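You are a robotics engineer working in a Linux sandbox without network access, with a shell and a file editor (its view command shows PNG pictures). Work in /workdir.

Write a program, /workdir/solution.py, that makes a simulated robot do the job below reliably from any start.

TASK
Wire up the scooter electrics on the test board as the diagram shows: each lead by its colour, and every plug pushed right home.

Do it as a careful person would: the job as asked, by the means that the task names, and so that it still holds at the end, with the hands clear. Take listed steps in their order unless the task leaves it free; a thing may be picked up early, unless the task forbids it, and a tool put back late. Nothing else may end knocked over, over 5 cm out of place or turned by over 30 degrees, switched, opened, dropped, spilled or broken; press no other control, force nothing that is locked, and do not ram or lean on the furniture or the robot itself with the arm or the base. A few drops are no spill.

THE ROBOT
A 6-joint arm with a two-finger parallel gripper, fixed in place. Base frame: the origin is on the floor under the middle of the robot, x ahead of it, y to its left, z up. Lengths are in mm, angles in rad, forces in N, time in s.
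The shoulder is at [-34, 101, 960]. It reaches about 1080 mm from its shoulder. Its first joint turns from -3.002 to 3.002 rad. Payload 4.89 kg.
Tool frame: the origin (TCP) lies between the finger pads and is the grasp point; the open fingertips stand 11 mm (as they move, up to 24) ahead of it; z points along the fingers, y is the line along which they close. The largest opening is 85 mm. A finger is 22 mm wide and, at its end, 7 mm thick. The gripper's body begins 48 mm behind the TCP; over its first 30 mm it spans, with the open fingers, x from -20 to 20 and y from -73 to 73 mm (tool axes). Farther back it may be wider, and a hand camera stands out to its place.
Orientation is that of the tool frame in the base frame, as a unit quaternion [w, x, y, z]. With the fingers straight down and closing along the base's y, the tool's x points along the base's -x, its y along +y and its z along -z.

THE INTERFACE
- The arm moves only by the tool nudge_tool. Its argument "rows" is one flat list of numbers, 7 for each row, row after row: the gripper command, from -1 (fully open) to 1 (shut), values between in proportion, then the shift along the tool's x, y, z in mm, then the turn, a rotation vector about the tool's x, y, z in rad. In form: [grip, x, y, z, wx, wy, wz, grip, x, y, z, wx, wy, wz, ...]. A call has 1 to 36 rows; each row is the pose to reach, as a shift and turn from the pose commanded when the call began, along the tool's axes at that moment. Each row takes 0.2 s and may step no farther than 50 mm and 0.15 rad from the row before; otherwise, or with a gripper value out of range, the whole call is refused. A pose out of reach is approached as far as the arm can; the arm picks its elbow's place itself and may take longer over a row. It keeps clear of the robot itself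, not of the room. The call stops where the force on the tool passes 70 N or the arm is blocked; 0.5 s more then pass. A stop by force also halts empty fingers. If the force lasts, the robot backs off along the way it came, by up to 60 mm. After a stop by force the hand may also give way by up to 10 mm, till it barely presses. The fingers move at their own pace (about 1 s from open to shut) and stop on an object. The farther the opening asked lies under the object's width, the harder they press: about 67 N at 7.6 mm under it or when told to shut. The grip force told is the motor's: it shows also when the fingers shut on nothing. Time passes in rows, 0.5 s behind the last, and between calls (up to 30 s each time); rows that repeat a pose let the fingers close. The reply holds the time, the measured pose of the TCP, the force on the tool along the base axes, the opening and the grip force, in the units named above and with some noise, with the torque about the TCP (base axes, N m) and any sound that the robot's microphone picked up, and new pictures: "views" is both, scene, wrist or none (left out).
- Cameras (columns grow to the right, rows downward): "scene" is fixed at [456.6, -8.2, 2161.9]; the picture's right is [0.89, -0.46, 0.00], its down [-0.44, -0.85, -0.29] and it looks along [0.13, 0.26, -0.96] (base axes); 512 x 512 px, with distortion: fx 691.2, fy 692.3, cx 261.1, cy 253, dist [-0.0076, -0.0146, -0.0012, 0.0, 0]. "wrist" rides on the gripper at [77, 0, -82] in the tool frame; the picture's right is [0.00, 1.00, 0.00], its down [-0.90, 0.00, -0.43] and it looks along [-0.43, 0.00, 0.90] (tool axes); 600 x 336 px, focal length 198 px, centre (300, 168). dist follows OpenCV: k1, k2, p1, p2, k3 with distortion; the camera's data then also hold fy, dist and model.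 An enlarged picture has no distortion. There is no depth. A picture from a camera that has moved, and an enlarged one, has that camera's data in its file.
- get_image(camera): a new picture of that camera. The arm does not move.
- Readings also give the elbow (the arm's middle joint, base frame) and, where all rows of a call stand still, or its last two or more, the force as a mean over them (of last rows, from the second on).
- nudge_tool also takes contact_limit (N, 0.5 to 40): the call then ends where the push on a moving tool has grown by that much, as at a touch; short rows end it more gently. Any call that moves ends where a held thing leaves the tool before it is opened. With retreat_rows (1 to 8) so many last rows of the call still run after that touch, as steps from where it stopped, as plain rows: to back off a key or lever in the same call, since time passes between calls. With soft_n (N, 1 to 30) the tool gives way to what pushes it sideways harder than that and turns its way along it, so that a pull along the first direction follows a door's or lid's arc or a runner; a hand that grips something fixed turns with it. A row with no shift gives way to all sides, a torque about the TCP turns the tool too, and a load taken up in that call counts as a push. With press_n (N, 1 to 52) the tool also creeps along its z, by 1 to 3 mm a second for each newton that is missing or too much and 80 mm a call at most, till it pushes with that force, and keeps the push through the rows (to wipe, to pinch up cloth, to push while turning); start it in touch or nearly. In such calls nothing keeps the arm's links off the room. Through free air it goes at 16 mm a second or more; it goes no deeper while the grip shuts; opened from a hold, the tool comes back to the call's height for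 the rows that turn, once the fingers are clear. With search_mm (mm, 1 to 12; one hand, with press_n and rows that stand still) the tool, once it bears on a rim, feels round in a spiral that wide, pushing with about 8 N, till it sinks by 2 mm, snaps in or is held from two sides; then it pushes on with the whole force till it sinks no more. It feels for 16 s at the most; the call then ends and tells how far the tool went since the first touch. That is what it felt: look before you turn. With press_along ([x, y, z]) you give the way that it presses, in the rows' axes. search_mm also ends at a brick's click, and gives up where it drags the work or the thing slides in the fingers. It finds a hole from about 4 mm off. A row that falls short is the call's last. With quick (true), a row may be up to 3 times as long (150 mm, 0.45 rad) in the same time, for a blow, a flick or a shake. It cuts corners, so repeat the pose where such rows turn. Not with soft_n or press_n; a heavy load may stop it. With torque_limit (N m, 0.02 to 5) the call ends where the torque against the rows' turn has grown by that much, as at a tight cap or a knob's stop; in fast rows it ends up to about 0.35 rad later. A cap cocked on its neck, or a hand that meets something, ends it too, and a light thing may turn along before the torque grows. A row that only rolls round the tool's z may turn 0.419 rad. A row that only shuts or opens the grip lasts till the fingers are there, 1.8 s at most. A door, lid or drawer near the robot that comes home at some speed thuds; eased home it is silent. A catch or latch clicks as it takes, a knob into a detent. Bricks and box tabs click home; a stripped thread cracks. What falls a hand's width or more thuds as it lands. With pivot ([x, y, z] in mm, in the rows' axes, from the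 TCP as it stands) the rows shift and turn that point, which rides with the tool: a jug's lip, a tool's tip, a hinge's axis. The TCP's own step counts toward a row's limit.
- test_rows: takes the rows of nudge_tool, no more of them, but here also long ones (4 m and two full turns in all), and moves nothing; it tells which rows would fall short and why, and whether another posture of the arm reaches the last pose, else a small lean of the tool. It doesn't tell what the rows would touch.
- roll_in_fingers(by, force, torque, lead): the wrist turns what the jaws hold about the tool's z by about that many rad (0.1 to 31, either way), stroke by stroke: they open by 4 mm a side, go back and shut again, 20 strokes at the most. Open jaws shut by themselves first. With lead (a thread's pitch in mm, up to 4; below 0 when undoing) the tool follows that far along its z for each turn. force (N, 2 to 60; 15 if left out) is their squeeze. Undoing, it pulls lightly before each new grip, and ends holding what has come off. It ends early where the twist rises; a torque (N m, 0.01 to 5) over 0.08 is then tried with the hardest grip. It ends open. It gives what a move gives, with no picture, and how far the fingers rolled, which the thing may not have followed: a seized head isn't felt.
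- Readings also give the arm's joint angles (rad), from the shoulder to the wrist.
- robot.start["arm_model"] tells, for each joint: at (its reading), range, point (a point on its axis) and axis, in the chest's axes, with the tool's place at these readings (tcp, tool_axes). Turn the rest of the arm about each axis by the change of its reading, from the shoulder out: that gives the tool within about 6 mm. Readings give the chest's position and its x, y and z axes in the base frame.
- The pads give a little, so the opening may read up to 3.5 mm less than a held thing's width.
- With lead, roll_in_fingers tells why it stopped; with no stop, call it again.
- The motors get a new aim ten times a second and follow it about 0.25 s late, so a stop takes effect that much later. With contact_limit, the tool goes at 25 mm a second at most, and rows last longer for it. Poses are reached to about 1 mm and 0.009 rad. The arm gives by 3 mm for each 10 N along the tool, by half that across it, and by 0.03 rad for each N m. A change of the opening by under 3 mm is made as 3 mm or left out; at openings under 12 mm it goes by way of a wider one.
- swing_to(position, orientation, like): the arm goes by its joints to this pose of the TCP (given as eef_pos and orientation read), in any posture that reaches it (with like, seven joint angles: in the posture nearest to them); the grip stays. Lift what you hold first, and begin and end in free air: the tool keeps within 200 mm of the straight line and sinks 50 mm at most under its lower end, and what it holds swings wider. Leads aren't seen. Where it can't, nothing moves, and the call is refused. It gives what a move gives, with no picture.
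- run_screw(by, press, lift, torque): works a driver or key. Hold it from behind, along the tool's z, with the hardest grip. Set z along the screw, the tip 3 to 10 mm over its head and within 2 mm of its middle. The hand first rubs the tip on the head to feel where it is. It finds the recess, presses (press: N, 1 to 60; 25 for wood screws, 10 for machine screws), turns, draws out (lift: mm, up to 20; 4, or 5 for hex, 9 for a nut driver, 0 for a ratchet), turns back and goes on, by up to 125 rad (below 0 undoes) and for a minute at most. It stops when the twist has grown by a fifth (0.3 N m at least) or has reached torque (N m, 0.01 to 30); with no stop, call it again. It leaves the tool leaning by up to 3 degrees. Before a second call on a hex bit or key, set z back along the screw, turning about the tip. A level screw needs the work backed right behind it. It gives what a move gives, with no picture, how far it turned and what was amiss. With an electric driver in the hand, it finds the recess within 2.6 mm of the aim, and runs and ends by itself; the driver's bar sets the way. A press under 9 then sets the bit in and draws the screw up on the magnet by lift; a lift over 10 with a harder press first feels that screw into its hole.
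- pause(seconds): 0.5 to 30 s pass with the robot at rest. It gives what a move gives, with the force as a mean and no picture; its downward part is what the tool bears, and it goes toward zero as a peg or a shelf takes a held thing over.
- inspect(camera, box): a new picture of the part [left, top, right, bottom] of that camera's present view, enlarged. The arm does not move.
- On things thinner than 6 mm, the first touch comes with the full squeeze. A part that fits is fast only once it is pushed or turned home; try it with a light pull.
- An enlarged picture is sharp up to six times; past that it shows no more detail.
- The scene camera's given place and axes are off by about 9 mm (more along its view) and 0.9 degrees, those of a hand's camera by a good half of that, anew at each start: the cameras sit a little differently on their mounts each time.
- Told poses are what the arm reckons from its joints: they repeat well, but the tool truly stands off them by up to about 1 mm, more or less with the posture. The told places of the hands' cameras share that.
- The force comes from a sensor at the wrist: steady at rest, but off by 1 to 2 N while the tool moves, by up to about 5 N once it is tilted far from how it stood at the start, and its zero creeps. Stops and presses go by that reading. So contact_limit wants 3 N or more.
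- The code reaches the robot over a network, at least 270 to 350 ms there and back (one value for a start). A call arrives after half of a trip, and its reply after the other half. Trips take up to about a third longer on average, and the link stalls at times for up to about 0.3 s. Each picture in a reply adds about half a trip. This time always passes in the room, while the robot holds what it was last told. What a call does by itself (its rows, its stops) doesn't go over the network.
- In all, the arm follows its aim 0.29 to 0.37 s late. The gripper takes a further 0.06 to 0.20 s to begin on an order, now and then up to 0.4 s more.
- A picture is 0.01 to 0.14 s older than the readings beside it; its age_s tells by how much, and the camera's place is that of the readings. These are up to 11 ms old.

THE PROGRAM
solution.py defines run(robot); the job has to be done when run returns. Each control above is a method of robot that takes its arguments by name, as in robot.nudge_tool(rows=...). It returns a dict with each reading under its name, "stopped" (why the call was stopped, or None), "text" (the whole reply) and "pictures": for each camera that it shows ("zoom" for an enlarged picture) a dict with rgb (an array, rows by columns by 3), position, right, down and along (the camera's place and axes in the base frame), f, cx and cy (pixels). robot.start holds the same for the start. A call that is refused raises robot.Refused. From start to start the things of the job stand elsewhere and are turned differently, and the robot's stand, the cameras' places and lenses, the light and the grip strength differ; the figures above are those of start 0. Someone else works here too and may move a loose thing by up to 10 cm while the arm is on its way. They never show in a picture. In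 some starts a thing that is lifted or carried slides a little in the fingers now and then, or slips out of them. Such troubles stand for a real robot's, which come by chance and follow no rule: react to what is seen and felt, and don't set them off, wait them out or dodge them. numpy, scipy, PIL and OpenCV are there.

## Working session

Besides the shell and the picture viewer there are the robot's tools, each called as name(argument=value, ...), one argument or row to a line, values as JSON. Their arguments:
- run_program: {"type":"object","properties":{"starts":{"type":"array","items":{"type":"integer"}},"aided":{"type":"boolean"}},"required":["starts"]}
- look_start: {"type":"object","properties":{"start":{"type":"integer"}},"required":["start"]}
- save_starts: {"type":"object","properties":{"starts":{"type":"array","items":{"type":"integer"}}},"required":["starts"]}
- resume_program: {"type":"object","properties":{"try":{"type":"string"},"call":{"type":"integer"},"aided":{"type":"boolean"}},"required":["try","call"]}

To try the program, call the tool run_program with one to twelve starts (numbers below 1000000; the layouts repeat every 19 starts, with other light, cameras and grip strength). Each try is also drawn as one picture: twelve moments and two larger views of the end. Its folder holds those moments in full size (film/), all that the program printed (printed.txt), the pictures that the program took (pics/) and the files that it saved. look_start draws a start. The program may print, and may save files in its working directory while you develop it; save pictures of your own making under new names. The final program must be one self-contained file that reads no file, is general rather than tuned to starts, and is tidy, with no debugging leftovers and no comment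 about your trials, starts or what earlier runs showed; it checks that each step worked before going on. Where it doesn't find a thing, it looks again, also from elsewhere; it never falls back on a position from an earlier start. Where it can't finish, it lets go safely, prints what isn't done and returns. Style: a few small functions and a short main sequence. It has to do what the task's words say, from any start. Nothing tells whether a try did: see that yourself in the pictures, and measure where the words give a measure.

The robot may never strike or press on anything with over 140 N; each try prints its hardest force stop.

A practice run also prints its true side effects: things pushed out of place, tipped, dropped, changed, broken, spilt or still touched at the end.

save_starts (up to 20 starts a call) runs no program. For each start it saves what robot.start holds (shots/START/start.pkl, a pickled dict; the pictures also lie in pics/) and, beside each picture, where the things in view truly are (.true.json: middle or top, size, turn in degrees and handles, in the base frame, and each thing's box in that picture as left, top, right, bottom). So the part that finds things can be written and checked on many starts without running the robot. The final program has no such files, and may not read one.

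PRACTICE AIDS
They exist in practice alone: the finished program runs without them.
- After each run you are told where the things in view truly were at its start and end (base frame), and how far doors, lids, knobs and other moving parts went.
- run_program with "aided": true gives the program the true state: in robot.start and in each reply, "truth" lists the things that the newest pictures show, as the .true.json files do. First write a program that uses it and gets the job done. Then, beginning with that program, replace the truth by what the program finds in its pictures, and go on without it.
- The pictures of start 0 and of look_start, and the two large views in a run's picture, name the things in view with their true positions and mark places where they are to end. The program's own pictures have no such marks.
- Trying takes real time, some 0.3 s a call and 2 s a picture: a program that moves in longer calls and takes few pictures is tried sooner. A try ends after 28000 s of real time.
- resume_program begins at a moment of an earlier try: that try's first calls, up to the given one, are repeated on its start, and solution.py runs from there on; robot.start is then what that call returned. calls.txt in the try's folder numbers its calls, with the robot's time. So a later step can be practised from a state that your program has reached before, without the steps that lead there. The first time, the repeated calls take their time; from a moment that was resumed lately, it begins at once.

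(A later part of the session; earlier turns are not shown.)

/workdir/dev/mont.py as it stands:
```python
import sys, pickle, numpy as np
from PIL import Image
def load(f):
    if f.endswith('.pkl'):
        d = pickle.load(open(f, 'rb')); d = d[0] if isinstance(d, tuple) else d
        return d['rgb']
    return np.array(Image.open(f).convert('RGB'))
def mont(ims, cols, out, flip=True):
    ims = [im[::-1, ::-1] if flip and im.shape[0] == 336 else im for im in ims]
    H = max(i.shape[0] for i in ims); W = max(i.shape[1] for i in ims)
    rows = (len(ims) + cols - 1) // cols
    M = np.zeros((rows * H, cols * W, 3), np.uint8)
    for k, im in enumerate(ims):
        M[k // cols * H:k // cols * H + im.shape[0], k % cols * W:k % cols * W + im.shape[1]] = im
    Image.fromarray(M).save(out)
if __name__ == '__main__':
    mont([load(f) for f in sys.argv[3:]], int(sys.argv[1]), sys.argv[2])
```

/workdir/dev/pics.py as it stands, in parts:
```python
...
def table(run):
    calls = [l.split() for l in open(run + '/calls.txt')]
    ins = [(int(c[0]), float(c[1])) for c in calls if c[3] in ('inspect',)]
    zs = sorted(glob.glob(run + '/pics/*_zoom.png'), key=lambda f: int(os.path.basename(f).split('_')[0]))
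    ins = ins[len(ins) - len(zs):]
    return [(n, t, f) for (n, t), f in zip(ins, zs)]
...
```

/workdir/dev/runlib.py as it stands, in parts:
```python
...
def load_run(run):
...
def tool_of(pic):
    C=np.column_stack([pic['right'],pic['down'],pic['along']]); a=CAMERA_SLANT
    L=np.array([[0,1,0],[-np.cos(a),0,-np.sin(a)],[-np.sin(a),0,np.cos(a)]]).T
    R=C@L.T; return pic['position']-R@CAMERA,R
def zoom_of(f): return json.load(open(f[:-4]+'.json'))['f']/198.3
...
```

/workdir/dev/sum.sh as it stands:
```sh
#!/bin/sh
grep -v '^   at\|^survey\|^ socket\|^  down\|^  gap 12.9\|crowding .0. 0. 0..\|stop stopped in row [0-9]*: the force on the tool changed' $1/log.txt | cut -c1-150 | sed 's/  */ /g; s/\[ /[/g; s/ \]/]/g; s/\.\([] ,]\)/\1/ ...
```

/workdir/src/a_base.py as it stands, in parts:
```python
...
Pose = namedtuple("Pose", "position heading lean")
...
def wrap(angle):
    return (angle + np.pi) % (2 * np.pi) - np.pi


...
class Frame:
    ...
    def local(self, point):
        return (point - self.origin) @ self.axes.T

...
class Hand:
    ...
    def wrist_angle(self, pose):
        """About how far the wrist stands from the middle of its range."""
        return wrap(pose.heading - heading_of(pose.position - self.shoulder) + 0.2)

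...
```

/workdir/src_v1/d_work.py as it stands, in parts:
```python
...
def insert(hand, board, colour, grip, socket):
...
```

View /workdir/tmp/m.png

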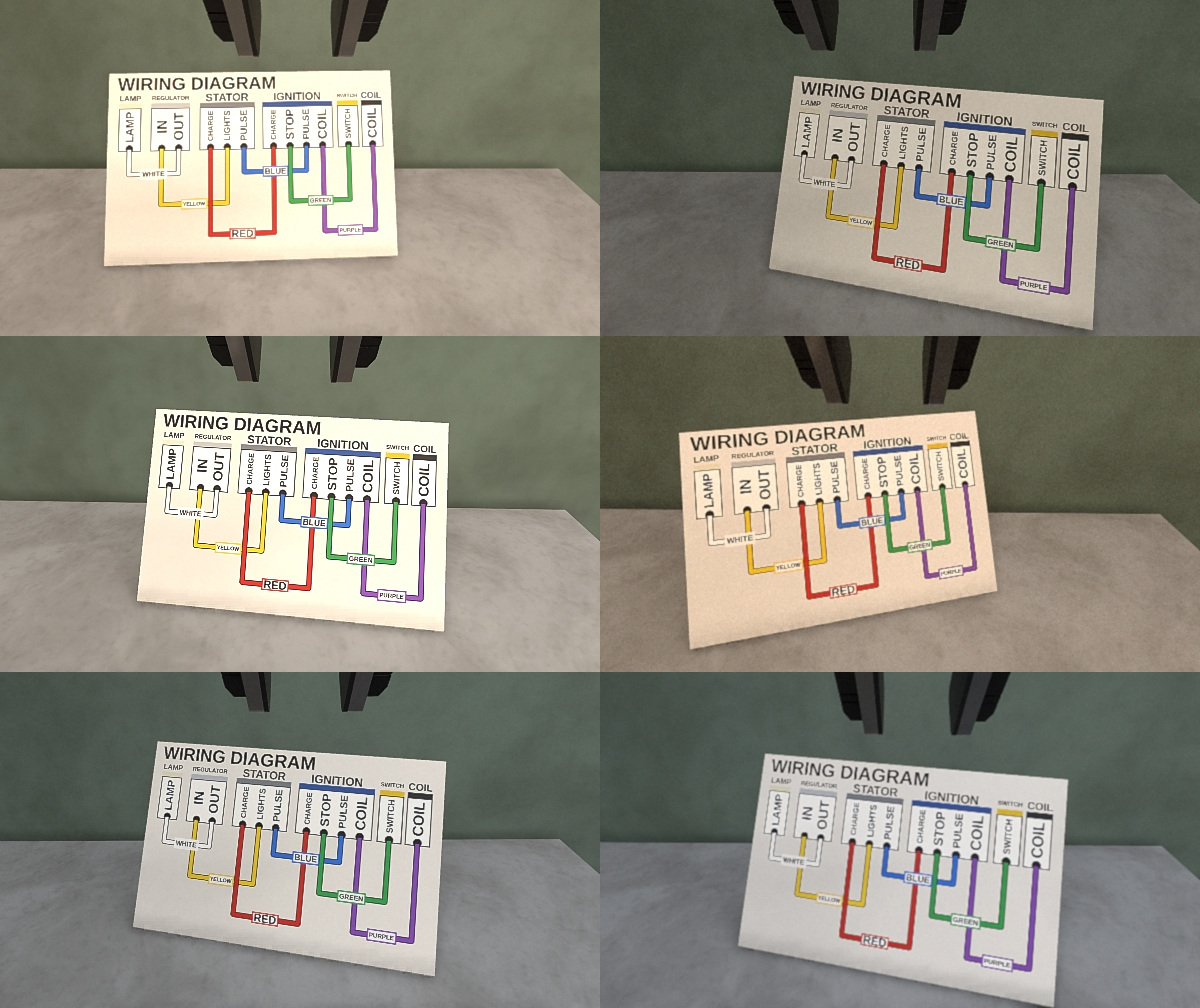

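```bash
cd /workdir && for n in 9 13; do echo == $n; dev/sum.sh runs/012_start$n | sed 's/ gap 12.[0-9] |//g' | cut -c1-330; done; echo == 10;  dev/sum.sh runs/012_start10 | sed 's/ gap 12.[0-9] |//g' | cut -c1-300 | head -24; grep '^ socket' runs/012_start10/log.txt | head -30
```

```text
== 9

red [3, 6] [([226, -184, 20]), ([292, -156, 20])] t 38.7 | plug [291.8 -157 6.1 23.3 -2.8] 1.0 | in hand [-0.9 -0.4 0.3] [0.1 -1.5] 0.96 | push 28 [-0.1 0.5 -0.5] [-1 -6 1] snap 12.8 |
red [3] [([241, -188, 80])] t 77.2 | plug [242.8 -187.7 6.1 74.6 -1.8] 1.0 | in hand [-0.3 -0.8 0.2] [0.6 -0.7] 0.92 | push 28 [0.2 0.1 -0.4] [-0 -1 -1] snap 12.8 |
blue [5, 8] [([616, -85, 0]), ([544, -85, 0])] t 114.7 | plug [543.8 -87.2 6 0.6 -2] 1.0 | in hand [0 -0.4 -0.1] [0.1 -0.9] 1.0 | push 28 [-0.1 -0.1 0] [3 -3 0] snap 12.8 |
blue [8] [([534, -114, -60])] t 153.2 | plug [531.2 -115.5 6.1 -63.6 -2.8] 1.0 | in hand [-0.2 1 0.4] [-0.2 3.8] 1.0 | push 28 [0 0.9 -0.9] [0 -0 -2] snap 12.8 |
yellow [1, 4] [([17, -60, 0]), ([-55, -60, 0])] t 188.6 | plug [16.8 -62.1 5.9 0.1 -1.7] 1.0 | in hand [0 -1.7 -0.6] [0.1 -1.9] 1.0 | push 28 [0.2 -0.9 1.1] [1 3 0] snap 12.8 |
yellow [1] [([88, -110, 70])] t 230.4 | plug [88.7 -111 6 69.1 -2.2] 1.0 | in hand [-0.7 -1 -0.2] [0.2 -0.8] 0.96 | push 28 [-0.4 0 -0.5] [-1 -1 -2] snap 12.8 |
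green [7, 10] [([693, -184, -20]), ([626, -158, -20])] t 266.3 | plug [624.9 -160.3 6.4 -20.8 -2.4] 1.0 | in hand [-0 0.4 -0.2] [-0.1 -1] 0.92 | push 28 [0.1 0.4 -0.5] [-0 -1 -1] snap 12.8 |
green [10] [([675, -176, -90])] t 304.0 | plug [672.7 -177.5 6.3 -90.6 -3.6] 1.0 | in hand [-0.8 0.8 -0.1] [-0 -1.5] 0.96 | push 28 [-0.1 0.5 -0.3] [0 -2 -3] snap 12.8 |
purple [9, 11] [([403, -46, -10]), ([470, -76, 170])] t 340.0 | AWKWARD the lead lies under another | spot [717.5 -120 6.5 0 0] 0.16 | tow [395 -197 2] lag 162 turn 0.35 | gap 2.6 |
purple [9, 11] [([674, -144, 0]), ([756, -139, 10])] t 381.9 | plug [673.5 -144.2 6.6 2.1 -2.2] 1.0 | in hand [-0.1 -0.2 -0] [0.1 -1] 1.0 | push 28 [-0 0.3 -0.2] [-1 -6 2] snap 12.8 |
purple [11] [([750, -133, -70])] t 418.2 | plug [747.3 -133.1 6.1 -65.2 -2] 1.0 | in hand [-1.1 0.9 0.2] [-0.2 -0.8] 1.0 | push 28 [0 0.6 0] [1 -1 -0] snap 12.8 |
white [0, 2] [([324, -49, 20]), ([256, -78, 20])] t 454.9 | AWKWARD the lead lies under another | spot [40 -120 6.5 0 0] 0.09 | tow [348 -198 2] lag 153 turn -0.35 | gap 2.6 |
white [0, 2] [([2, -127, -10]), ([80, -128, 0])] t 494.6 | plug [79.8 -131.6 6.1 5.7 -1.2] 0.96 | in hand [-0.8 -0 0.2] [0.3 -0.6] 0.96 | push 28 [-0.3 0.3 -0.5] [-2 1 -1] snap 12.8 |
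white [0] [([2, -121, 50])] t 529.3 | plug [4.7 -122.8 6.5 51.9 -1.2] 0.97 | in hand [-0.5 -0.4 0.2] [-0.1 -2.4] 1.0 | push 28 [-0.3 -0.4 -0.2] [0 -1 -1] snap 12.8 |
== 13

red [3, 6] [([156, -109, -30]), ([94, -72, -30])] t 38.7 | plug [157.1 -108.8 6.4 -31.6 -2] 1.0 | in hand [0.4 -0.5 -0] [0.1 -1] 1.0 | push 28 [0.4 -0 0.1] [1 -3 2] snap  |
red [3] [([169, -136, 80])] t 82.2 | plug [171.6 -135.9 6.7 79 -1.8] 1.0 | in hand [0.3 -1.6 -0.2] [0 -1.1] 1.0 | push 28 [0.1 -0.1 0.1] [2 -3 0] snap  |
blue [5, 8] [([490, -200, 50]), ([522, -181, 60])] t 117.4 | plug [490.3 -199.8 6.4 46.9 -2] 1.0 | in hand [0.7 -0.4 0] [-0.2 -1.2] 1.0 | push 28 [-0 0 -0.3] [-1 -3 1] snap  |
blue [8] [([504, -146, -70])] t 155.6 | plug [503.2 -145.6 6.8 -67.6 -2.8] 1.0 | in hand [0.2 -1.3 -0.3] [-0.6 -1.3] 0.96 | push 28 [0.1 -0.8 0.3] [0 -0 2] snap  |
yellow [1, 4] [([0, -145, 70]), ([274, -49, -40])] t 190.8 | AWKWARD the lead lies under another | spot [152.5 -100 6.5 0 0] 0.1 | tow [163 -189 2] lag 150 turn -0.35 | gap 2.3 |
yellow [1, 4] [([208, -115, 0]), ([142, -102, -10])] t 226.1 | plug [206.9 -115.8 6.2 -0.3 -2.4] 1.0 | in hand [1.1 0.2 -0] [-0.1 -0.6] 1.0 | push 28 [0.2 0.6 -0.1] [1 -0 -3] snap  |
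yellow [1] [([148, -98, 50])] t 260.7 | plug [149.3 -98.4 7.2 48.5 -2.3] 1.0 | in hand [1.4 -1.2 -0.6] [-0 -0.8] 1.0 | push 28 [0.1 -0.9 0.3] [2 -3 -0] snap  |
green [7, 10] [([688, -108, 0]), ([620, -110, 0])] t 295.6 | plug [620.1 -112.2 6.5 0.7 -2.3] 1.0 | in hand [1 0.2 0.1] [0.2 -1.4] 0.96 | push 28 [0.2 0 0.3] [1 -3 -0] snap  |
green [10] [([675, -106, -60])] t 331.8 | plug [672 -108.8 6.2 -64.2 -2.3] 0.94 | in hand [-0.1 -1.2 -0.1] [-0.3 -1.4] 0.96 | push 28 [0.2 0 -0.4] [-1 -0 -2] snap  |
purple [9, 11] [([404, -38, -30]), ([463, -79, -20])] t 366.1 | AWKWARD the lead lies under another | spot [717.5 -120 6.5 0 0] 0.17 | tow [373 -187 2] lag 164 turn 0.0 | gap 2.3 |
purple [9, 11] [([696, -136, -10]), ([772, -168, 20])] t 404.1 | plug [695.2 -138.8 6.4 -11.8 -2.3] 1.0 | in hand [0.3 0.4 0.2] [0 -1.1] 1.0 | push 28 [0.3 0.8 0] [1 -3 0] snap  |
purple [11] [([754, -162, -50])] t 443.9 | plug [752.1 -163.5 9 -48.8 -13.2] 1.0 | in hand [0.9 -0.8 0] [-0.2 1.2] 1.0 | push 28 [0.4 0.6 0.1] [-2 -2 3] snap  |
white [0, 2] [([313, -96, 10]), ([262, -92, 0])] t 480.1 | AWKWARD the lead lies under another | spot [40 -120 6.5 0 0] 0.09 | tow [284 -250 2] lag 150 turn 0.17 | gap 2.7 |
white [0, 2] [([-4, -127, 0]), ([74, -122, 10])] t 517.5 | plug [74.6 -126.2 6.8 8.6 -0.7] 0.96 | in hand [0.8 -0.3 -0.1] [0.5 -0.9] 0.88 | push 28 [0.1 -0.4 -0.2] [-0 -1 0] snap  |
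white [0] [([-2, -121, 50])] t 552.5 | plug [-0.1 -123.9 6.6 53.6 -0.6] 0.99 | in hand [0.2 -0.4 0.2] [0.3 -1] 1.0 | push 28 [0.1 0.1 -0] [-0 -1 -0] snap  |
== 10

red [3, 6] [([277, -168, -20]), ([210, -144, -20])] t 36.2 | plug [276.7 -168 7.1 -19.8 -3.3] 1.0 | in hand [1.7 0 -0.1] [-0.1 -1.4] 0.79 | push 28 [0.1 0.2 -0.3] [-2 -3 0] snap 12.8 |
red [3] [([202, -166, 90])] t 75.7 | plug [204.5 -165.3 7.2 89 -4.8] 1.0 | in hand [1.5 0.8 0.1] [0.1 -4.1] 1.0 | push 28 [-0 0.2 -0.4] [2 -5 0] snap 12.8 |
blue [5, 8] [([504, -122, -30]), ([566, -157, -30])] t 113.4 | plug [503.4 -121.7 6.9 -29 -3.6] 1.0 | in hand [0.6 0 -0.1] [0.1 -0.9] 0.79 | push 28 [-0 0.7 0.1] [2 -2 -0] snap 12.8 |
blue [8] [([538, -154, -80])] t 154.6 | plug [536.9 -154.6 7 -82.3 -4.5] 1.0 | in hand [0.6 -1.5 -0.2] [-0.1 -1.6] 0.75 | push 28 [0.3 -0.2 -0.2] [1 -1 -0] snap 12.8 |
yellow [1, 4] [([-49, -134, 10]), ([22, -118, 10])] t 191.6 | plug [19.7 -116.6 7.5 12.4 -2.4] 1.0 | in hand [1.5 -0.4 -0.2] [0.4 -1.7] 0.79 | push 28 [-0.1 -0.5 0.7] [2 3 2] snap 12.8 |
yellow [1] [([89, -145, 80])] t 234.2 | plug [88.5 -145.8 7.1 82.9 -3] 1.0 | in hand [1.2 0.5 -0.1] [0.4 -1.4] 0.83 | push 28 [-0.3 0.1 0.2] [1 -5 2] snap 12.8 |
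green [7, 10] [([765, -84, 30]), ([702, -118, 30])] t 272.5 | plug [702.7 -119.4 7.2 28.7 -4.8] 0.94 | in hand [0.6 0.5 -0] [0.4 -1.4] 0.79 | push 28 [-0.1 0.3 0.5] [0 -1 3] snap 12.8 |
green [10] [([686, -109, -70])] t 315.0 | plug [682.9 -109.3 6.9 -67.4 -5.6] 0.97 | in hand [0.4 0 -0.2] [0.1 -6.6] 0.79 | push 28 [0.2 1 -0.7] [-2 -3 0] snap 12.8 |
purple [9, 11] [([426, -58, 20]), ([356, -73, 10])] t 353.3 | AWKWARD the lead lies under another | spot [697.5 -120 6.5 0 0] 0.13 | tow [422 -212 2] lag 151 turn -0.17 | gap 2.5 |
purple [9, 11] [([733, -130, 10]), ([672, -128, -10])] t 391.2 | plug [671.5 -129.9 7 -8 -2.8] 1.0 | in hand [1.6 0.4 0.1] [0.2 -4.8] 0.71 | push 28 [0.2 0.1 -0.4] [-1 -1 2] snap 12.8 |
purple [11] [([726, -126, -60])] t 426.9 | plug [727.1 -122.9 7 -56 -3.3] 1.0 | in hand [0.9 -0.1 0.4] [0.1 -6.1] 0.88 | push 28 [-0.3 0.5 -0.5] [1 -5 0] snap 12.8 |
white [0, 2] [([228, -62, -10]), ([301, -60, -10])] t 465.5 | AWKWARD the lead lies under another | spot [40 -120 6.5 0 0] 0.09 | tow [223 -95 2] lag 272 turn 1.57 | gap 7.2 |
white [0, 2] [] t 513.2 | AWKWARD no loose plug is in view | FAILED the cord is nowhere free to take |
white [0, 2] [] t 540.4 | AWKWARD no loose plug is in view | FAILED the cord is nowhere free to take |
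white [0, 2] [] t 565.8 | AWKWARD no loose plug is in view | FAILED the cord is nowhere free to take |
white [0, 2] [] t 592.9 | AWKWARD no loose plug is in view | FAILED the cord is nowhere free to take |
white [0, 2] [] t 620.2 | AWKWARD no loose plug is in view | FAILED the cord is nowhere free to take |
white [0, 2] [] t 647.6 | AWKWARD no loose plug is in view | FAILED the cord is nowhere free to take |
white [0, 2] [] t 675.1 | AWKWARD no loose plug is in view | FAILED the cord is nowhere free to take |
white [0, 2] [] t 702.1 | AWKWARD no loose plug is in view | spot [80 -120 6.5 0 0] 0.04 | tow [145 -284 2] lag 205 turn -0.17 | gap 0.0 |
white [0, 2] [] t 757.7 | AWKWARD no loose plug is in view | FAILED the cord is nowhere free to take |
white [0, 2] [] t 772.7 | AWKWARD no loose plug is in view | FAILED the cord is nowhere free to take |
white [0, 2] [] t 787.9 | AWKWARD no loose plug is in view | FAILED the cord is nowhere free to take |
 socket 0 [ 0.  -1.8 -0. ] [-0.5 -0.1] 0.18
 socket 2 [-0.1 -7.1 -0. ] [-1.3  0.7] 0.18
 socket 0 [  0.  -10.2  -0. ] [0.5 1. ] 0.24
 socket 2 [-0.   2.8  0. ] [-0.6  0.3] 0.15
 socket 0 [ 0.1 -1.7 -0. ] [0.8 0.3] 0.12
 socket 2 [0.1 3.1 0. ] [-0.3  0.5] 0.15
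 socket 0 [-0.1 -1.7  0. ] [-0.6  0.1] 0.15
 socket 2 [0.1 2.8 0. ] [-0.3  0.5] 0.15
 socket 0 [  0. -10.  -0.] [-0.  1.] 0.24
 socket 2 [-0.  -1.9 -0. ] [-0.2  0.2] 0.12
 socket 0 [  0.  -10.6  -0. ] [0.3 1.1] 0.24
 socket 2 [ 0.6 -1.9 -0. ] [-3.3  0.1] 0.15
 socket 0 [ 0.1 -1.8 -0. ] [0.8 0.3] 0.12
 socket 2 [-0.1  3.1  0. ] [0.1 0.5] 0.18
 socket 0 [-0. -2. -0.] [-0.   0.2] 0.12
 socket 2 [-0.  -1.7 -0. ] [-0.2  0.2] 0.12
 socket 0 [0. 0. 0.] [0. 0.] 0.0
 socket 2 [-0.5  1.1 -0. ] [-5.5  1.8] 0.18
 socket 0 [0. 0. 0.] [0. 0.] 0.0
 socket 2 [-0.4  1.2 -0. ] [-5.6  1.7] 0.18
 socket 0 [0. 0. 0.] [0. 0.] 0.0
 socket 2 [-0.5  1.2 -0. ] [-5.6  1.5] 0.18
 socket 0 [0. 0. 0.] [0. 0.] 0.0
 socket 2 [-0.9  0.9 -0. ] [-4.1  1.2] 0.21
 socket 0 [0. 0. 0.] [0. 0.] 0.0
 socket 2 [-0.5  1.1 -0. ] [-5.3  1.8] 0.18
 socket 1 [-0.1  0.2  0. ] [ 0.  -0.9] 0.47
 socket 3 [-0.3 -0.1  0. ] [-0.5  0.4] 1.0
 socket 4 [-0.2  0.5  0. ] [-1.9  0.7] 1.0
 socket 5 [-0.  0. -0.] [ 0.5 -0.3] 0.21
```

```bash
cd /workdir && S=0.75 python3 dev/pics.py runs/012_start10 3 tmp/m.png t460-530; grep '^ socket' runs/012_start10/log.txt | sed -n 27,40p; python3 - <<'E'
import sys; sys.path.insert(0,'dev')
import pics, json
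for c,t,f in pics.table('runs/012_start10'):
    if 785<t<860: print(c,t,round(json.load(open(f[:-4]+'.json'))['f']/198.3,1),end='; ')
E
```

```text
10
 socket 1 [-0.1  0.2  0. ] [ 0.  -0.9] 0.47
 socket 3 [-0.3 -0.1  0. ] [-0.5  0.4] 1.0
 socket 4 [-0.2  0.5  0. ] [-1.9  0.7] 1.0
 socket 5 [-0.  0. -0.] [ 0.5 -0.3] 0.21
 socket 6 [0. 0. 0.] [0. 0.] 0.0
 socket 7 [0. 0. 0.] [0. 0.] 0.0
 socket 8 [0. 0. 0.] [0. 0.] 0.0
 socket 9 [0. 0. 0.] [0. 0.] 0.0
 socket 10 [0. 0. 0.] [0. 0.] 0.0
 socket 11 [0. 0. 0.] [0. 0.] 0.0
 socket 5 [0.  0.1 0. ] [-0.2 -0.3] 0.21
 socket 8 [0. 0. 0.] [0. 0.] 0.0
 socket 5 [0.  0.2 0. ] [-0.3 -0.2] 0.21
 socket 8 [0. 0. 0.] [0. 0.] 0.0
393 786.3 1.5; 395 788.3 1.5; 397 790.3 4.0; 399 792.0 4.0; 401 794.1 2.5; 403 795.9 1.5; 405 797.9 1.5; 407 799.7 1.5; 409 801.6 1.5; 411 803.5 1.5; 413 805.5 4.0; 415 807.2 4.0; 417 809.4 2.5; 419 811.1 1.5; 421 813.0 1.5; 423 814.9 1.5; 425 816.8 1.5; 427 818.7 1.5; 429 820.6 4.0; 431 822.2 4.0; 433 824.4 2.5; 435 826.1 4.0; 437 827.9 4.0; 439 829.6 4.0; 441 831.4 4.0; 443 833.1 4.0; 445 834.8 4.0; 447 836.5 4.0; 449 838.2 4.0; 451 839.9 4.0; 453 841.5 4.0; 455 843.2 1.5; 457 845.5 1.5; 459 847.8 1.5; 461 850.0 1.5; 463 852.1 1.5; 465 854.4 1.5; 467 856.7 1.5; 469 858.8 1.5; 
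```

View /workdir/tmp/m.png

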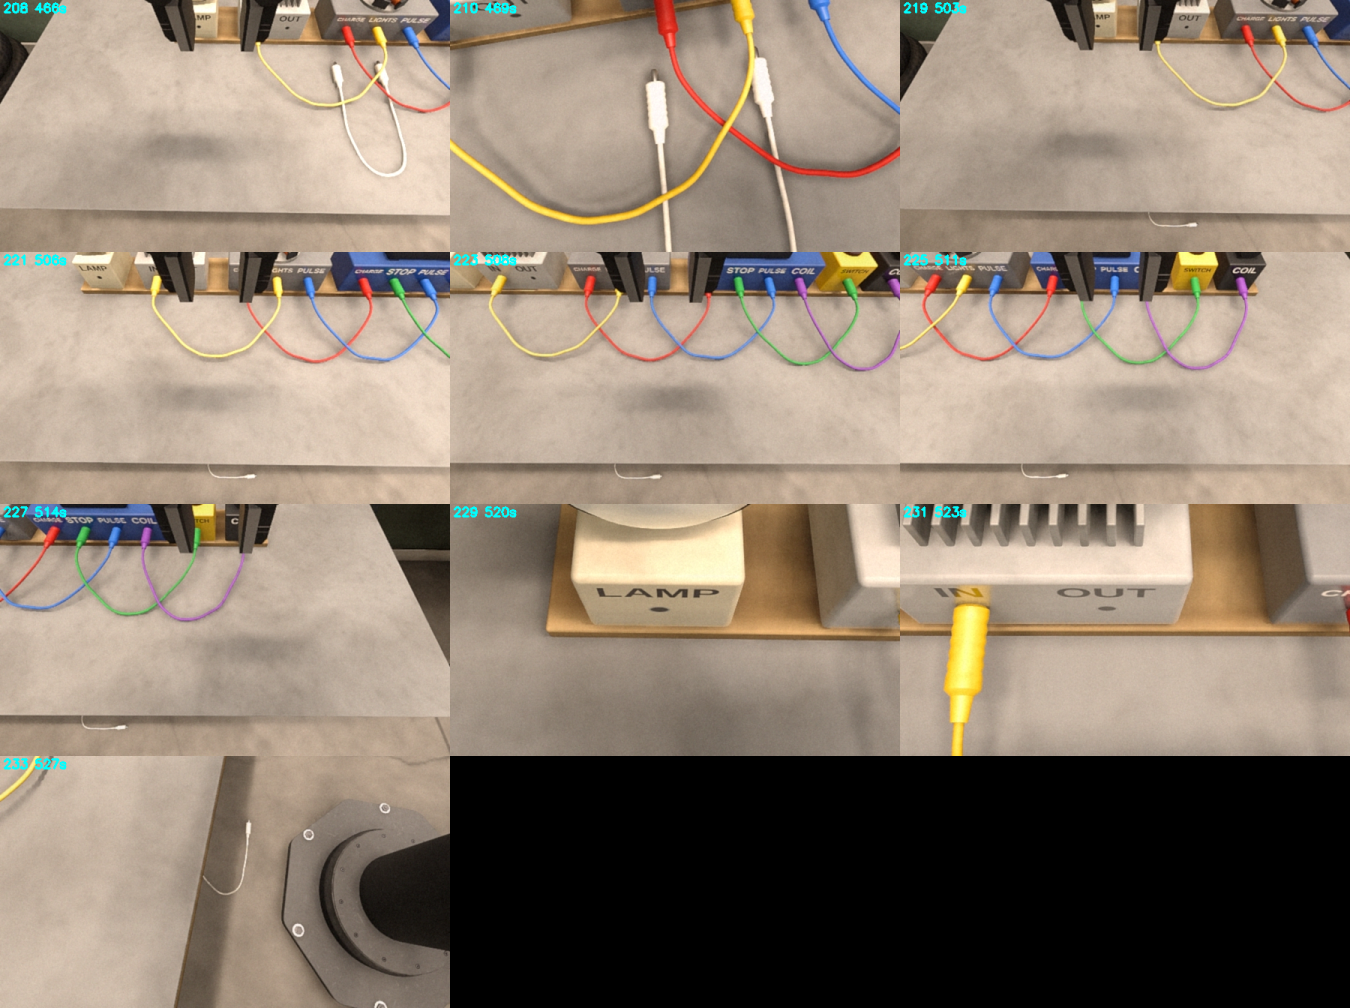

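```bash
cd /workdir && S=0.6 python3 dev/pics.py runs/012_start10 3 tmp/m.png 433 435 437 439 441 443 445 447 453; sed -n '388,446p' runs/012_start10/calls.txt | cut -c1-170 | grep -v inspect | head -40; grep -n stop runs/012_start10/log.txt | grep -v 'force on the tool changed' | head
```

```text
9
388 782.1 s nudge_tool
390 784.1 s nudge_tool
392 786.0 s nudge_tool
394 787.9 s nudge_tool
396 789.9 s nudge_tool
398 791.7 s nudge_tool
400 793.8 s nudge_tool
402 795.5 s nudge_tool
404 797.5 s nudge_tool
406 799.4 s nudge_tool
408 801.4 s nudge_tool
410 803.2 s nudge_tool
412 805.2 s nudge_tool
414 806.9 s nudge_tool
416 809.1 s nudge_tool
418 810.8 s nudge_tool
420 812.7 s nudge_tool
422 814.6 s nudge_tool
424 816.5 s nudge_tool
426 818.3 s nudge_tool
428 820.2 s nudge_tool
430 821.9 s nudge_tool
432 824.0 s nudge_tool
434 825.7 s nudge_tool
436 827.5 s nudge_tool
438 829.3 s nudge_tool
440 831.1 s nudge_tool
442 832.8 s nudge_tool
444 834.5 s nudge_tool
446 836.2 s nudge_tool
```

View /workdir/tmp/m.png

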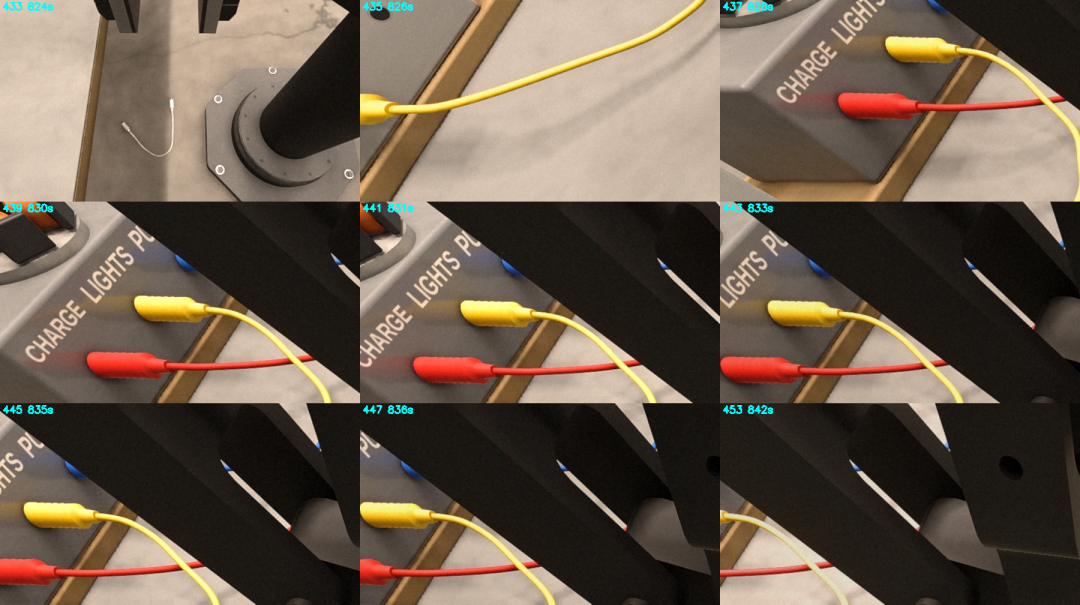

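```bash
cd /workdir && grep -n 'stop' runs/012_start10/log.txt | cut -c1-140 | awk -F'stop ' '{print $2}' | sed 's/row [0-9]*/row N/' | sort | uniq -c | sort -rn | head; grep -n 'stop' runs/012_start10/log.txt | grep -v 'force on the tool changed' | head -3;  grep -n -B6 -A3 'short\|reach' runs/012_start10/log.txt | head -40; ls runs/012_start10/film | head -20
```

```text
      6 stopped in row N: the force on the tool changed by as much as was asked; the commanded po
      4 stopped in row N: the force on the tool changed by as much as was asked; the commanded pos
00_0s.png
01_48s.png
02_98s.png
03_168s.png
04_273s.png
05_396s.png
06_618s.png
07_816s.png
08_1005s.png
09_1243s.png
10_1453s.png
11_1768s.png
```

View /workdir/runs/012_start10/film.png

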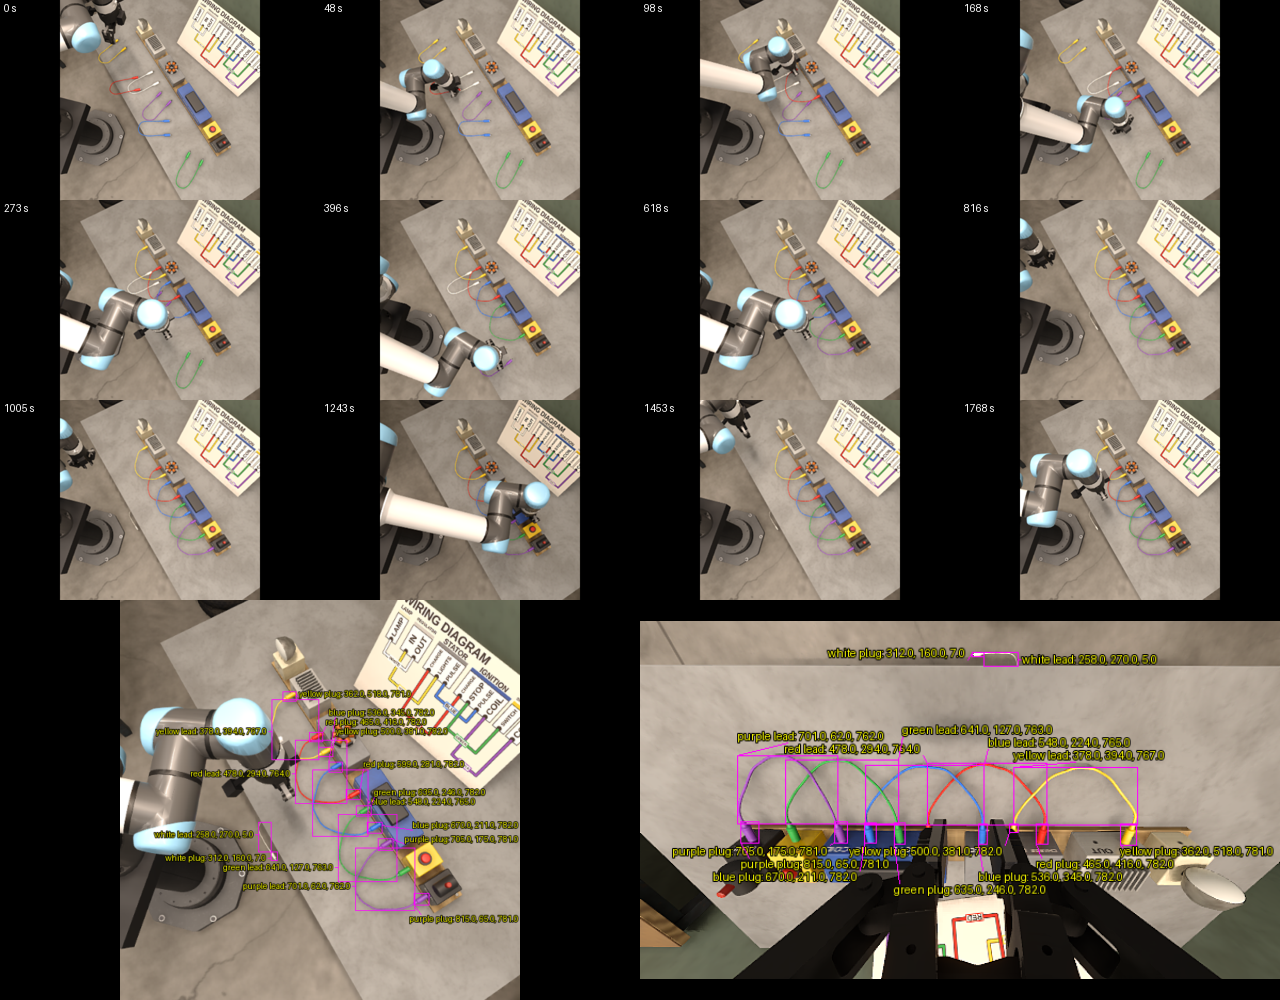

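```bash
cd /workdir/dev && python3 - <<'E'
import os; os.chdir('..')
import sys; sys.path.insert(0,'dev')
from runlib import *
job,view,T,txt=load_run('runs/012_start10'); b=job.board
for c,t,f in T:
    if 690<t<800 or 820<t<900:
        p,R=tool_of(view(c).picture)
        h=np.arctan2(-R[0,1],R[1,1]); l=np.arctan2(-R[2,0],-R[2,2])
        print(c,t,round(zoom_of(f),1),b.local(p).round(),p.round(),round(wrap(h-b.heading),2),round(l,2),round(R[2,1],2),round(job.hand.wrist_angle(Pose(p,h,l)),2), round(np.linalg.norm((p-job.hand.shoulder)[:2])))
print(job.hand.shoulder)
E
cat off.py
```

```text
331 691.5 1.5 [  42. -173.  240.] [212. 442. 980.] 0.0 0.1 0.0 -0.25 468
333 694.9 1.5 [ 199. -172.  241.] [325. 331. 981.] 0.0 0.1 -0.0 0.09 424
335 697.4 1.5 [ 371. -173.  240.] [445. 210. 980.] 0.0 0.1 0.0 0.49 438
337 699.9 1.5 [ 541. -173.  242.] [565.  90. 981.] 0.0 0.1 -0.0 0.81 513
339 702.4 1.5 [ 701. -173.  241.] [679. -24. 981.] -0.01 0.1 -0.0 1.02 620
341 708.5 4.0 [  2.  23. 191.] [323. 609. 931.] 0.0 0.1 -0.0 -0.18 664
343 711.8 4.0 [144.  25. 193.] [425. 510. 933.] 0.0 0.1 -0.0 0.04 627
345 715.9 2.5 [ 184. -257.  189.] [254. 282. 929.] -1.4 0.0 0.0 -1.38 342
355 750.3 1.5 [  81. -324.  143.] [134. 308. 883.] -1.57 -0.0 -0.0 -1.92 317
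357 752.2 1.5 [  81. -324.  143.] [134. 308. 883.] -1.57 -0.0 -0.0 -1.92 317
359 754.1 1.5 [  81. -324.  143.] [134. 308. 883.] -1.57 -0.0 -0.0 -1.92 317
361 756.1 1.5 [  81. -324.  143.] [134. 308. 883.] -1.57 -0.0 -0.0 -1.92 317
363 758.0 1.5 [  81. -324.  143.] [134. 308. 883.] -1.57 -0.0 -0.0 -1.92 317
365 759.9 4.0 [  81. -324.  143.] [134. 308. 883.] -1.57 -0.0 -0.0 -1.92 317
367 761.5 4.0 [  81. -324.  143.] [134. 308. 883.] -1.57 -0.0 -0.0 -1.92 317
369 763.6 2.5 [  81. -324.  143.] [134. 308. 883.] -1.57 -0.0 -0.0 -1.92 317
371 765.3 1.5 [  81. -324.  143.] [134. 308. 883.] -1.57 -0.0 -0.0 -1.92 317
373 767.2 1.5 [  81. -324.  143.] [134. 308. 883.] -1.57 -0.0 -0.0 -1.92 317
375 769.0 1.5 [  81. -324.  143.] [134. 308. 883.] -1.57 -0.0 -0.0 -1.92 317
377 771.0 1.5 [  81. -324.  143.] [134. 308. 883.] -1.57 -0.0 -0.0 -1.92 317
379 773.0 1.5 [  81. -324.  143.] [134. 308. 883.] -1.57 -0.0 -0.0 -1.92 317
381 774.9 4.0 [  81. -324.  143.] [134. 308. 883.] -1.57 -0.0 -0.0 -1.92 317
383 776.7 4.0 [  81. -324.  143.] [134. 308. 883.] -1.57 -0.0 -0.0 -1.92 317
385 778.8 2.5 [  81. -324.  143.] [134. 308. 883.] -1.57 -0.0 -0.0 -1.92 317
387 780.6 1.5 [  81. -324.  143.] [134. 308. 883.] -1.57 -0.0 -0.0 -1.92 317
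389 782.5 1.5 [  81. -324.  143.] [134. 308. 883.] -1.57 -0.0 -0.0 -1.92 317
391 784.4 1.5 [  81. -324.  143.] [134. 308. 883.] -1.57 -0.0 -0.0 -1.92 317
393 786.3 1.5 [  81. -324.  143.] [134. 308. 883.] -1.57 -0.0 -0.0 -1.92 317
395 788.3 1.5 [  81. -324.  143.] [134. 308. 883.] -1.57 -0.0 -0.0 -1.92 317
397 790.3 4.0 [  81. -324.  143.] [134. 308. 883.] -1.57 -0.0 -0.0 -1.92 317
399 792.0 4.0 [  81. -324.  143.] [134. 308. 883.] -1.57 -0.0 -0.0 -1.92 317
401 794.1 2.5 [  81. -324.  143.] [134. 308. 883.] -1.57 -0.0 -0.0 -1.92 317
403 795.9 1.5 [  81. -324.  143.] [134. 308. 883.] -1.57 -0.0 -0.0 -1.92 317
405 797.9 1.5 [  81. -324.  143.] [134. 308. 883.] -1.57 -0.0 -0.0 -1.92 317
407 799.7 1.5 [  81. -324.  143.] [134. 308. 883.] -1.57 -0.0 -0.0 -1.92 317
429 820.6 4.0 [  81. -324.  143.] [134. 308. 883.] -1.57 -0.0 -0.0 -1.92 317
431 822.2 4.0 [  81. -324.  143.] [134. 308. 883.] -1.57 -0.0 -0.0 -1.92 317
433 824.4 2.5 [  81. -324.  143.] [134. 308. 883.] -1.57 -0.0 -0.0 -1.92 317
435 826.1 4.0 [  81. -324.  143.] [134. 308. 883.] -1.57 -0.0 -0.0 -1.92 317
437 827.9 4.0 [  81. -324.  143.] [134. 308. 883.] -1.57 -0.0 -0.0 -1.92 317
439 829.6 4.0 [  81. -324.  143.] [134. 308. 883.] -1.57 -0.0 -0.0 -1.92 317
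441 831.4 4.0 [  81. -324.  143.] [134. 308. 883.] -1.57 -0.0 -0.0 -1.92 317
443 833.1 4.0 [  81. -324.  143.] [134. 308. 883.] -1.57 -0.0 -0.0 -1.92 317
445 834.8 4.0 [  81. -324.  143.] [134. 308. 883.] -1.57 -0.0 -0.0 -1.92 317
447 836.5 4.0 [  81. -324.  143.] [134. 308. 883.] -1.57 -0.0 -0.0 -1.92 317
449 838.2 4.0 [  81. -324.  143.] [134. 308. 883.] -1.57 -0.0 -0.0 -1.92 317
451 839.9 4.0 [  81. -324.  143.] [134. 308. 883.] -1.57 -0.0 -0.0 -1.92 317
453 841.5 4.0 [  81. -324.  143.] [134. 308. 883.] -1.57 -0.0 -0.0 -1.92 317
455 843.2 1.5 [  81. -324.  143.] [134. 308. 883.] -1.57 -0.0 -0.0 -1.92 317
457 845.5 1.5 [  81. -324.  143.] [134. 308. 883.] -1.57 -0.0 -0.0 -1.92 317
459 847.8 1.5 [  81. -324.  143.] [134. 308. 883.] -1.57 -0.0 -0.0 -1.92 317
461 850.0 1.5 [  81. -324.  143.] [134. 308. 883.] -1.57 -0.0 -0.0 -1.92 317
463 852.1 1.5 [  81. -324.  143.] [134. 308. 883.] -1.57 -0.0 -0.0 -1.92 317
465 854.4 1.5 [  81. -324.  143.] [134. 308. 883.] -1.57 -0.0 -0.0 -1.92 317
467 856.7 1.5 [  81. -324.  143.] [134. 308. 883.] -1.57 -0.0 -0.0 -1.92 317
469 858.8 1.5 [  81. -324.  143.] [134. 308. 883.] -1.57 -0.0 -0.0 -1.92 317
471 860.8 1.5 [  81. -324.  143.] [134. 308. 883.] -1.57 -0.0 -0.0 -1.92 317
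473 862.7 1.5 [  81. -324.  143.] [134. 308. 883.] -1.57 -0.0 -0.0 -1.92 317
475 864.6 1.5 [  81. -324.  143.] [134. 308. 883.] -1.57 -0.0 -0.0 -1.92 317
477 866.5 1.5 [  81. -324.  143.] [134. 308. 883.] -1.57 -0.0 -0.0 -1.92 317
479 868.4 4.0 [  81. -324.  143.] [134. 308. 883.] -1.57 -0.0 -0.0 -1.92 317
481 870.2 4.0 [  81. -324.  143.] [134. 308. 883.] -1.57 -0.0 -0.0 -1.92 317
483 872.2 1.5 [  81. -324.  143.] [134. 308. 883.] -1.57 -0.0 -0.0 -1.92 317
485 874.1 1.5 [  81. -324.  143.] [134. 308. 883.] -1.57 -0.0 -0.0 -1.92 317
487 875.9 1.5 [  81. -324.  143.] [134. 308. 883.] -1.57 -0.0 -0.0 -1.92 317
489 877.8 1.5 [  81. -324.  143.] [134. 308. 883.] -1.57 -0.0 -0.0 -1.92 317
491 879.7 1.5 [  81. -324.  143.] [134. 308. 883.] -1.57 -0.0 -0.0 -1.92 317
493 881.6 4.0 [  81. -324.  143.] [134. 308. 883.] -1.57 -0.0 -0.0 -1.92 317
495 883.3 4.0 [  81. -324.  143.] [134. 308. 883.] -1.57 -0.0 -0.0 -1.92 317
497 885.3 1.5 [  81. -324.  143.] [134. 308. 883.] -1.57 -0.0 -0.0 -1.92 317
499 887.2 1.5 [  81. -324.  143.] [134. 308. 883.] -1.57 -0.0 -0.0 -1.92 317
501 889.2 1.5 [  81. -324.  143.] [134. 308. 883.] -1.57 -0.0 -0.0 -1.92 317
503 891.1 1.5 [  81. -324.  143.] [134. 308. 883.] -1.57 -0.0 -0.0 -1.92 317
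505 893.0 1.5 [  81. -324.  143.] [134. 308. 883.] -1.57 -0.0 -0.0 -1.92 317
507 895.0 4.0 [  81. -324.  143.] [134. 308. 883.] -1.57 -0.0 -0.0 -1.92 317
509 896.7 4.0 [  81. -324.  143.] [134. 308. 883.] -1.57 -0.0 -0.0 -1.92 317
511 898.8 1.5 [  81. -324.  143.] [134. 308. 883.] -1.57 -0.0 -0.0 -1.92 317
[ 60.    0.  959.9]
import sys, pickle, time, re, numpy as np, cv2
sys.path.insert(0,'.'); sys.path.insert(0,'dev')
from solution import *
import pics
from PIL import Image
class R:
    def __init__(s,n): s.start=pickle.load(open(f'shots/{n%19}/start.pkl','rb'))
def setup(run, n, origin, heading, mount, greycall):
    hand=Hand(R(n)); hand.mount=np.array(mount,float); board=Frame(origin,heading)
    T={c:f for c,t,f in pics.table(run)}
    def view(c): return View(pics.picture(T[c]),hand.mount,hand.grey)
    v=view(greycall); al=board.local(v.eye)[0]
    hand.grey=np.median(v.sample(v.picture["rgb"], table_grid(board, board.at(al, -130), 250, 100, 0, 4)).reshape(-1, 3), 0)
    return Job(hand,board,WIRING,set(),set()),view
def dot(im,v,p,c,r=2):
    x,y=v.project(p); cv2.circle(im,(int(round(x)),int(round(y))),r,c,-1)
```

```bash
cd /workdir && dev/sum.sh runs/012_start8 | sed 's/ gap 12.[0-9] |//g' | cut -c1-260 | awk '!s[substr($0,1,30)]++' | head -26; S=0.75 python3 dev/pics.py runs/012_start8 3 tmp/m.png t108-175
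```

```text
red [3, 6] [([200, -152, -20]), ([132, -130, -20])] t 38.8 | plug [200.5 -149.5 6.2 -17.3 -2.3] 1.0 | in hand [0.2 -0.4 -0.2] [0.2 -1.9] 0.88 | push 28 [0.2 -0 -0] [3 -1 -0] snap 12.8 |
red [3] [([216, -139, 80])] t 82.5 | plug [217.7 -139.4 7.3 77.6 -5.6] 1.0 | in hand [0.2 0.9 0.2] [0.6 -4.8] 0.96 | push 28 [0.1 -0.1 0.1] [0 -0 0] snap 12.8 |
blue [5, 8] [([490, -176, -20]), ([421, -157, -20])] t 117.6 | AWKWARD the lead lies under another | spot [515 -120 6.5 0 0] 1.88 | tow [386 -258 2] lag 198 turn -1.22 | gap 2.9 |
blue [5, 8] [([506, -168, -20]), ([482, -252, 170])] t 167.0 | FAILED the plug is not where it was seen |
yellow [1, 4] [([4, -112, 0]), ([76, -110, 0])] t 504.9 | plug [75.2 -111.2 6.4 1.5 -2.7] 1.0 | in hand [-0.7 0.8 0.1] [0.4 -0.9] 0.96 | push 28 [0.2 0.3 -0.3] [-1 1 -0] snap 12.8 |
yellow [1] [([86, -128, 80])] t 545.6 | plug [88.5 -127.8 6.4 76.6 -1.9] 1.0 | in hand [-0.4 0.7 -0.1] [0.5 -0.8] 0.92 | push 28 [-0.3 0.1 -0.2] [1 -1 0] snap 12.8 |
green [7, 10] [([684, -79, 0]), ([612, -84, 0])] t 582.4 | plug [611.2 -86.8 7.3 3.1 -2.6] 1.0 | in hand [-0 -0.1 -0.3] [0.4 -1.2] 0.92 | push 28 [0.1 -5.6 -0] [0 -1 -0] 12.8 | push 40 [0.3 -0.7 -0.1] [-0 -1 -0] snap 12.8 |
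green [10] [([669, -85, -60])] t 623.5 | plug [667.1 -86 6.6 -55.7 -3.3] 0.93 | in hand [0.2 0.2 0.1] [0.1 -2.4] 0.88 | push 28 [0.3 -0.2 -0.6] [-0 -2 -1] snap 12.8 |
purple [9, 11] [([410, -80, 30]), ([474, -44, 30])] t 660.2 | AWKWARD the lead lies under another | spot [717.5 -120 6.5 0 0] 0.19 | tow [531 -164 2] lag 172 turn -1.4 | FAILED the fingers met something on their way down |
purple [9, 11] [([704, -86, 110]), ([742, -97, -140])] t 746.2 | AWKWARD the hand cannot get at the plug | spot [717.5 -120 6.5 0 0] 0.2 | tow [846 -120 2] lag 198 turn -0.52 | gap 1.9 |
purple [9, 11] [([720, -156, 30])] t 789.6 | plug [721.7 -157.2 6.9 27.3 -2.2] 1.0 | in hand [0.6 0.1 -0] [0.7 -0.9] 0.88 | push 28 [0.3 -0.6 0.2] [1 1 1] snap 12.8 |
purple [11] [([633, -274, 170])] t 836.2 | FAILED the plug is not where it was seen |
purple [11] [([658, -276, -130])] t 851.8 | plug [645.4 -278.1 4.9 -158.9 0.5] 0.18 lean 0.35 | FAILED the plug has moved |
purple [11] [([660, -277, -130])] t 867.5 | plug [645.9 -278 6.5 -157.9 0.2] 0.18 lean 0.35 | FAILED the plug has moved |
white [0, 2] [([332, -133, -30]), ([270, -98, -30])] t 943.0 | AWKWARD the lead lies under another | spot [40 -120 6.5 0 0] 0.09 | tow [227 -248 2] lag 150 turn 0.35 | gap 2.9 |
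white [0, 2] [([10, -121, -10]), ([88, -127, 0])] t 979.3 | plug [88.5 -129.8 6.6 1.7 -1.9] 0.96 | in hand [-0.6 0 -0] [0.6 -1.2] 0.96 | push 28 [0.2 -0.3 0.1] [2 1 -2] snap 12.8 |
white [0] [([10, -115, 50])] t 1013.5 | plug [12.3 -116.1 6.7 47.6 -1.4] 0.96 | in hand [-0.7 0.3 -0.2] [0.2 -1.4] 0.96 | push 28 [-0.3 -0.1 -0.4] [-0 -0 -0] snap 12.8 |
blue [5, 8] [([544, -186, -40]), ([493, -256, 150])] t 1081.8 | AWKWARD the hand cannot get at the plug | FAILED the cord is nowhere free to take |
blue [5, 8] [([470, -170, -10]), ([452, -234, 160])] t 1214.8 | plug [471.6 -172.4 6.7 166.4 -3.3] 0.46 | FAILED the plug has moved |
blue [5, 8] [([469, -172, -10]), ([452, -234, 160])] t 1245.0 | plug [471.5 -172.2 6.6 166.1 -1.9] 0.49 | FAILED the plug has moved |
blue [5, 8] [([469, -170, -10]), ([451, -236, 160])] t 1338.1 | plug [471.4 -172.2 6.6 166.9 -2.8] 0.47 | FAILED the plug has moved |
purple [11] [([660, -276, -130])] t 1520.3 | FAILED the plug is not where it was seen |
6
```

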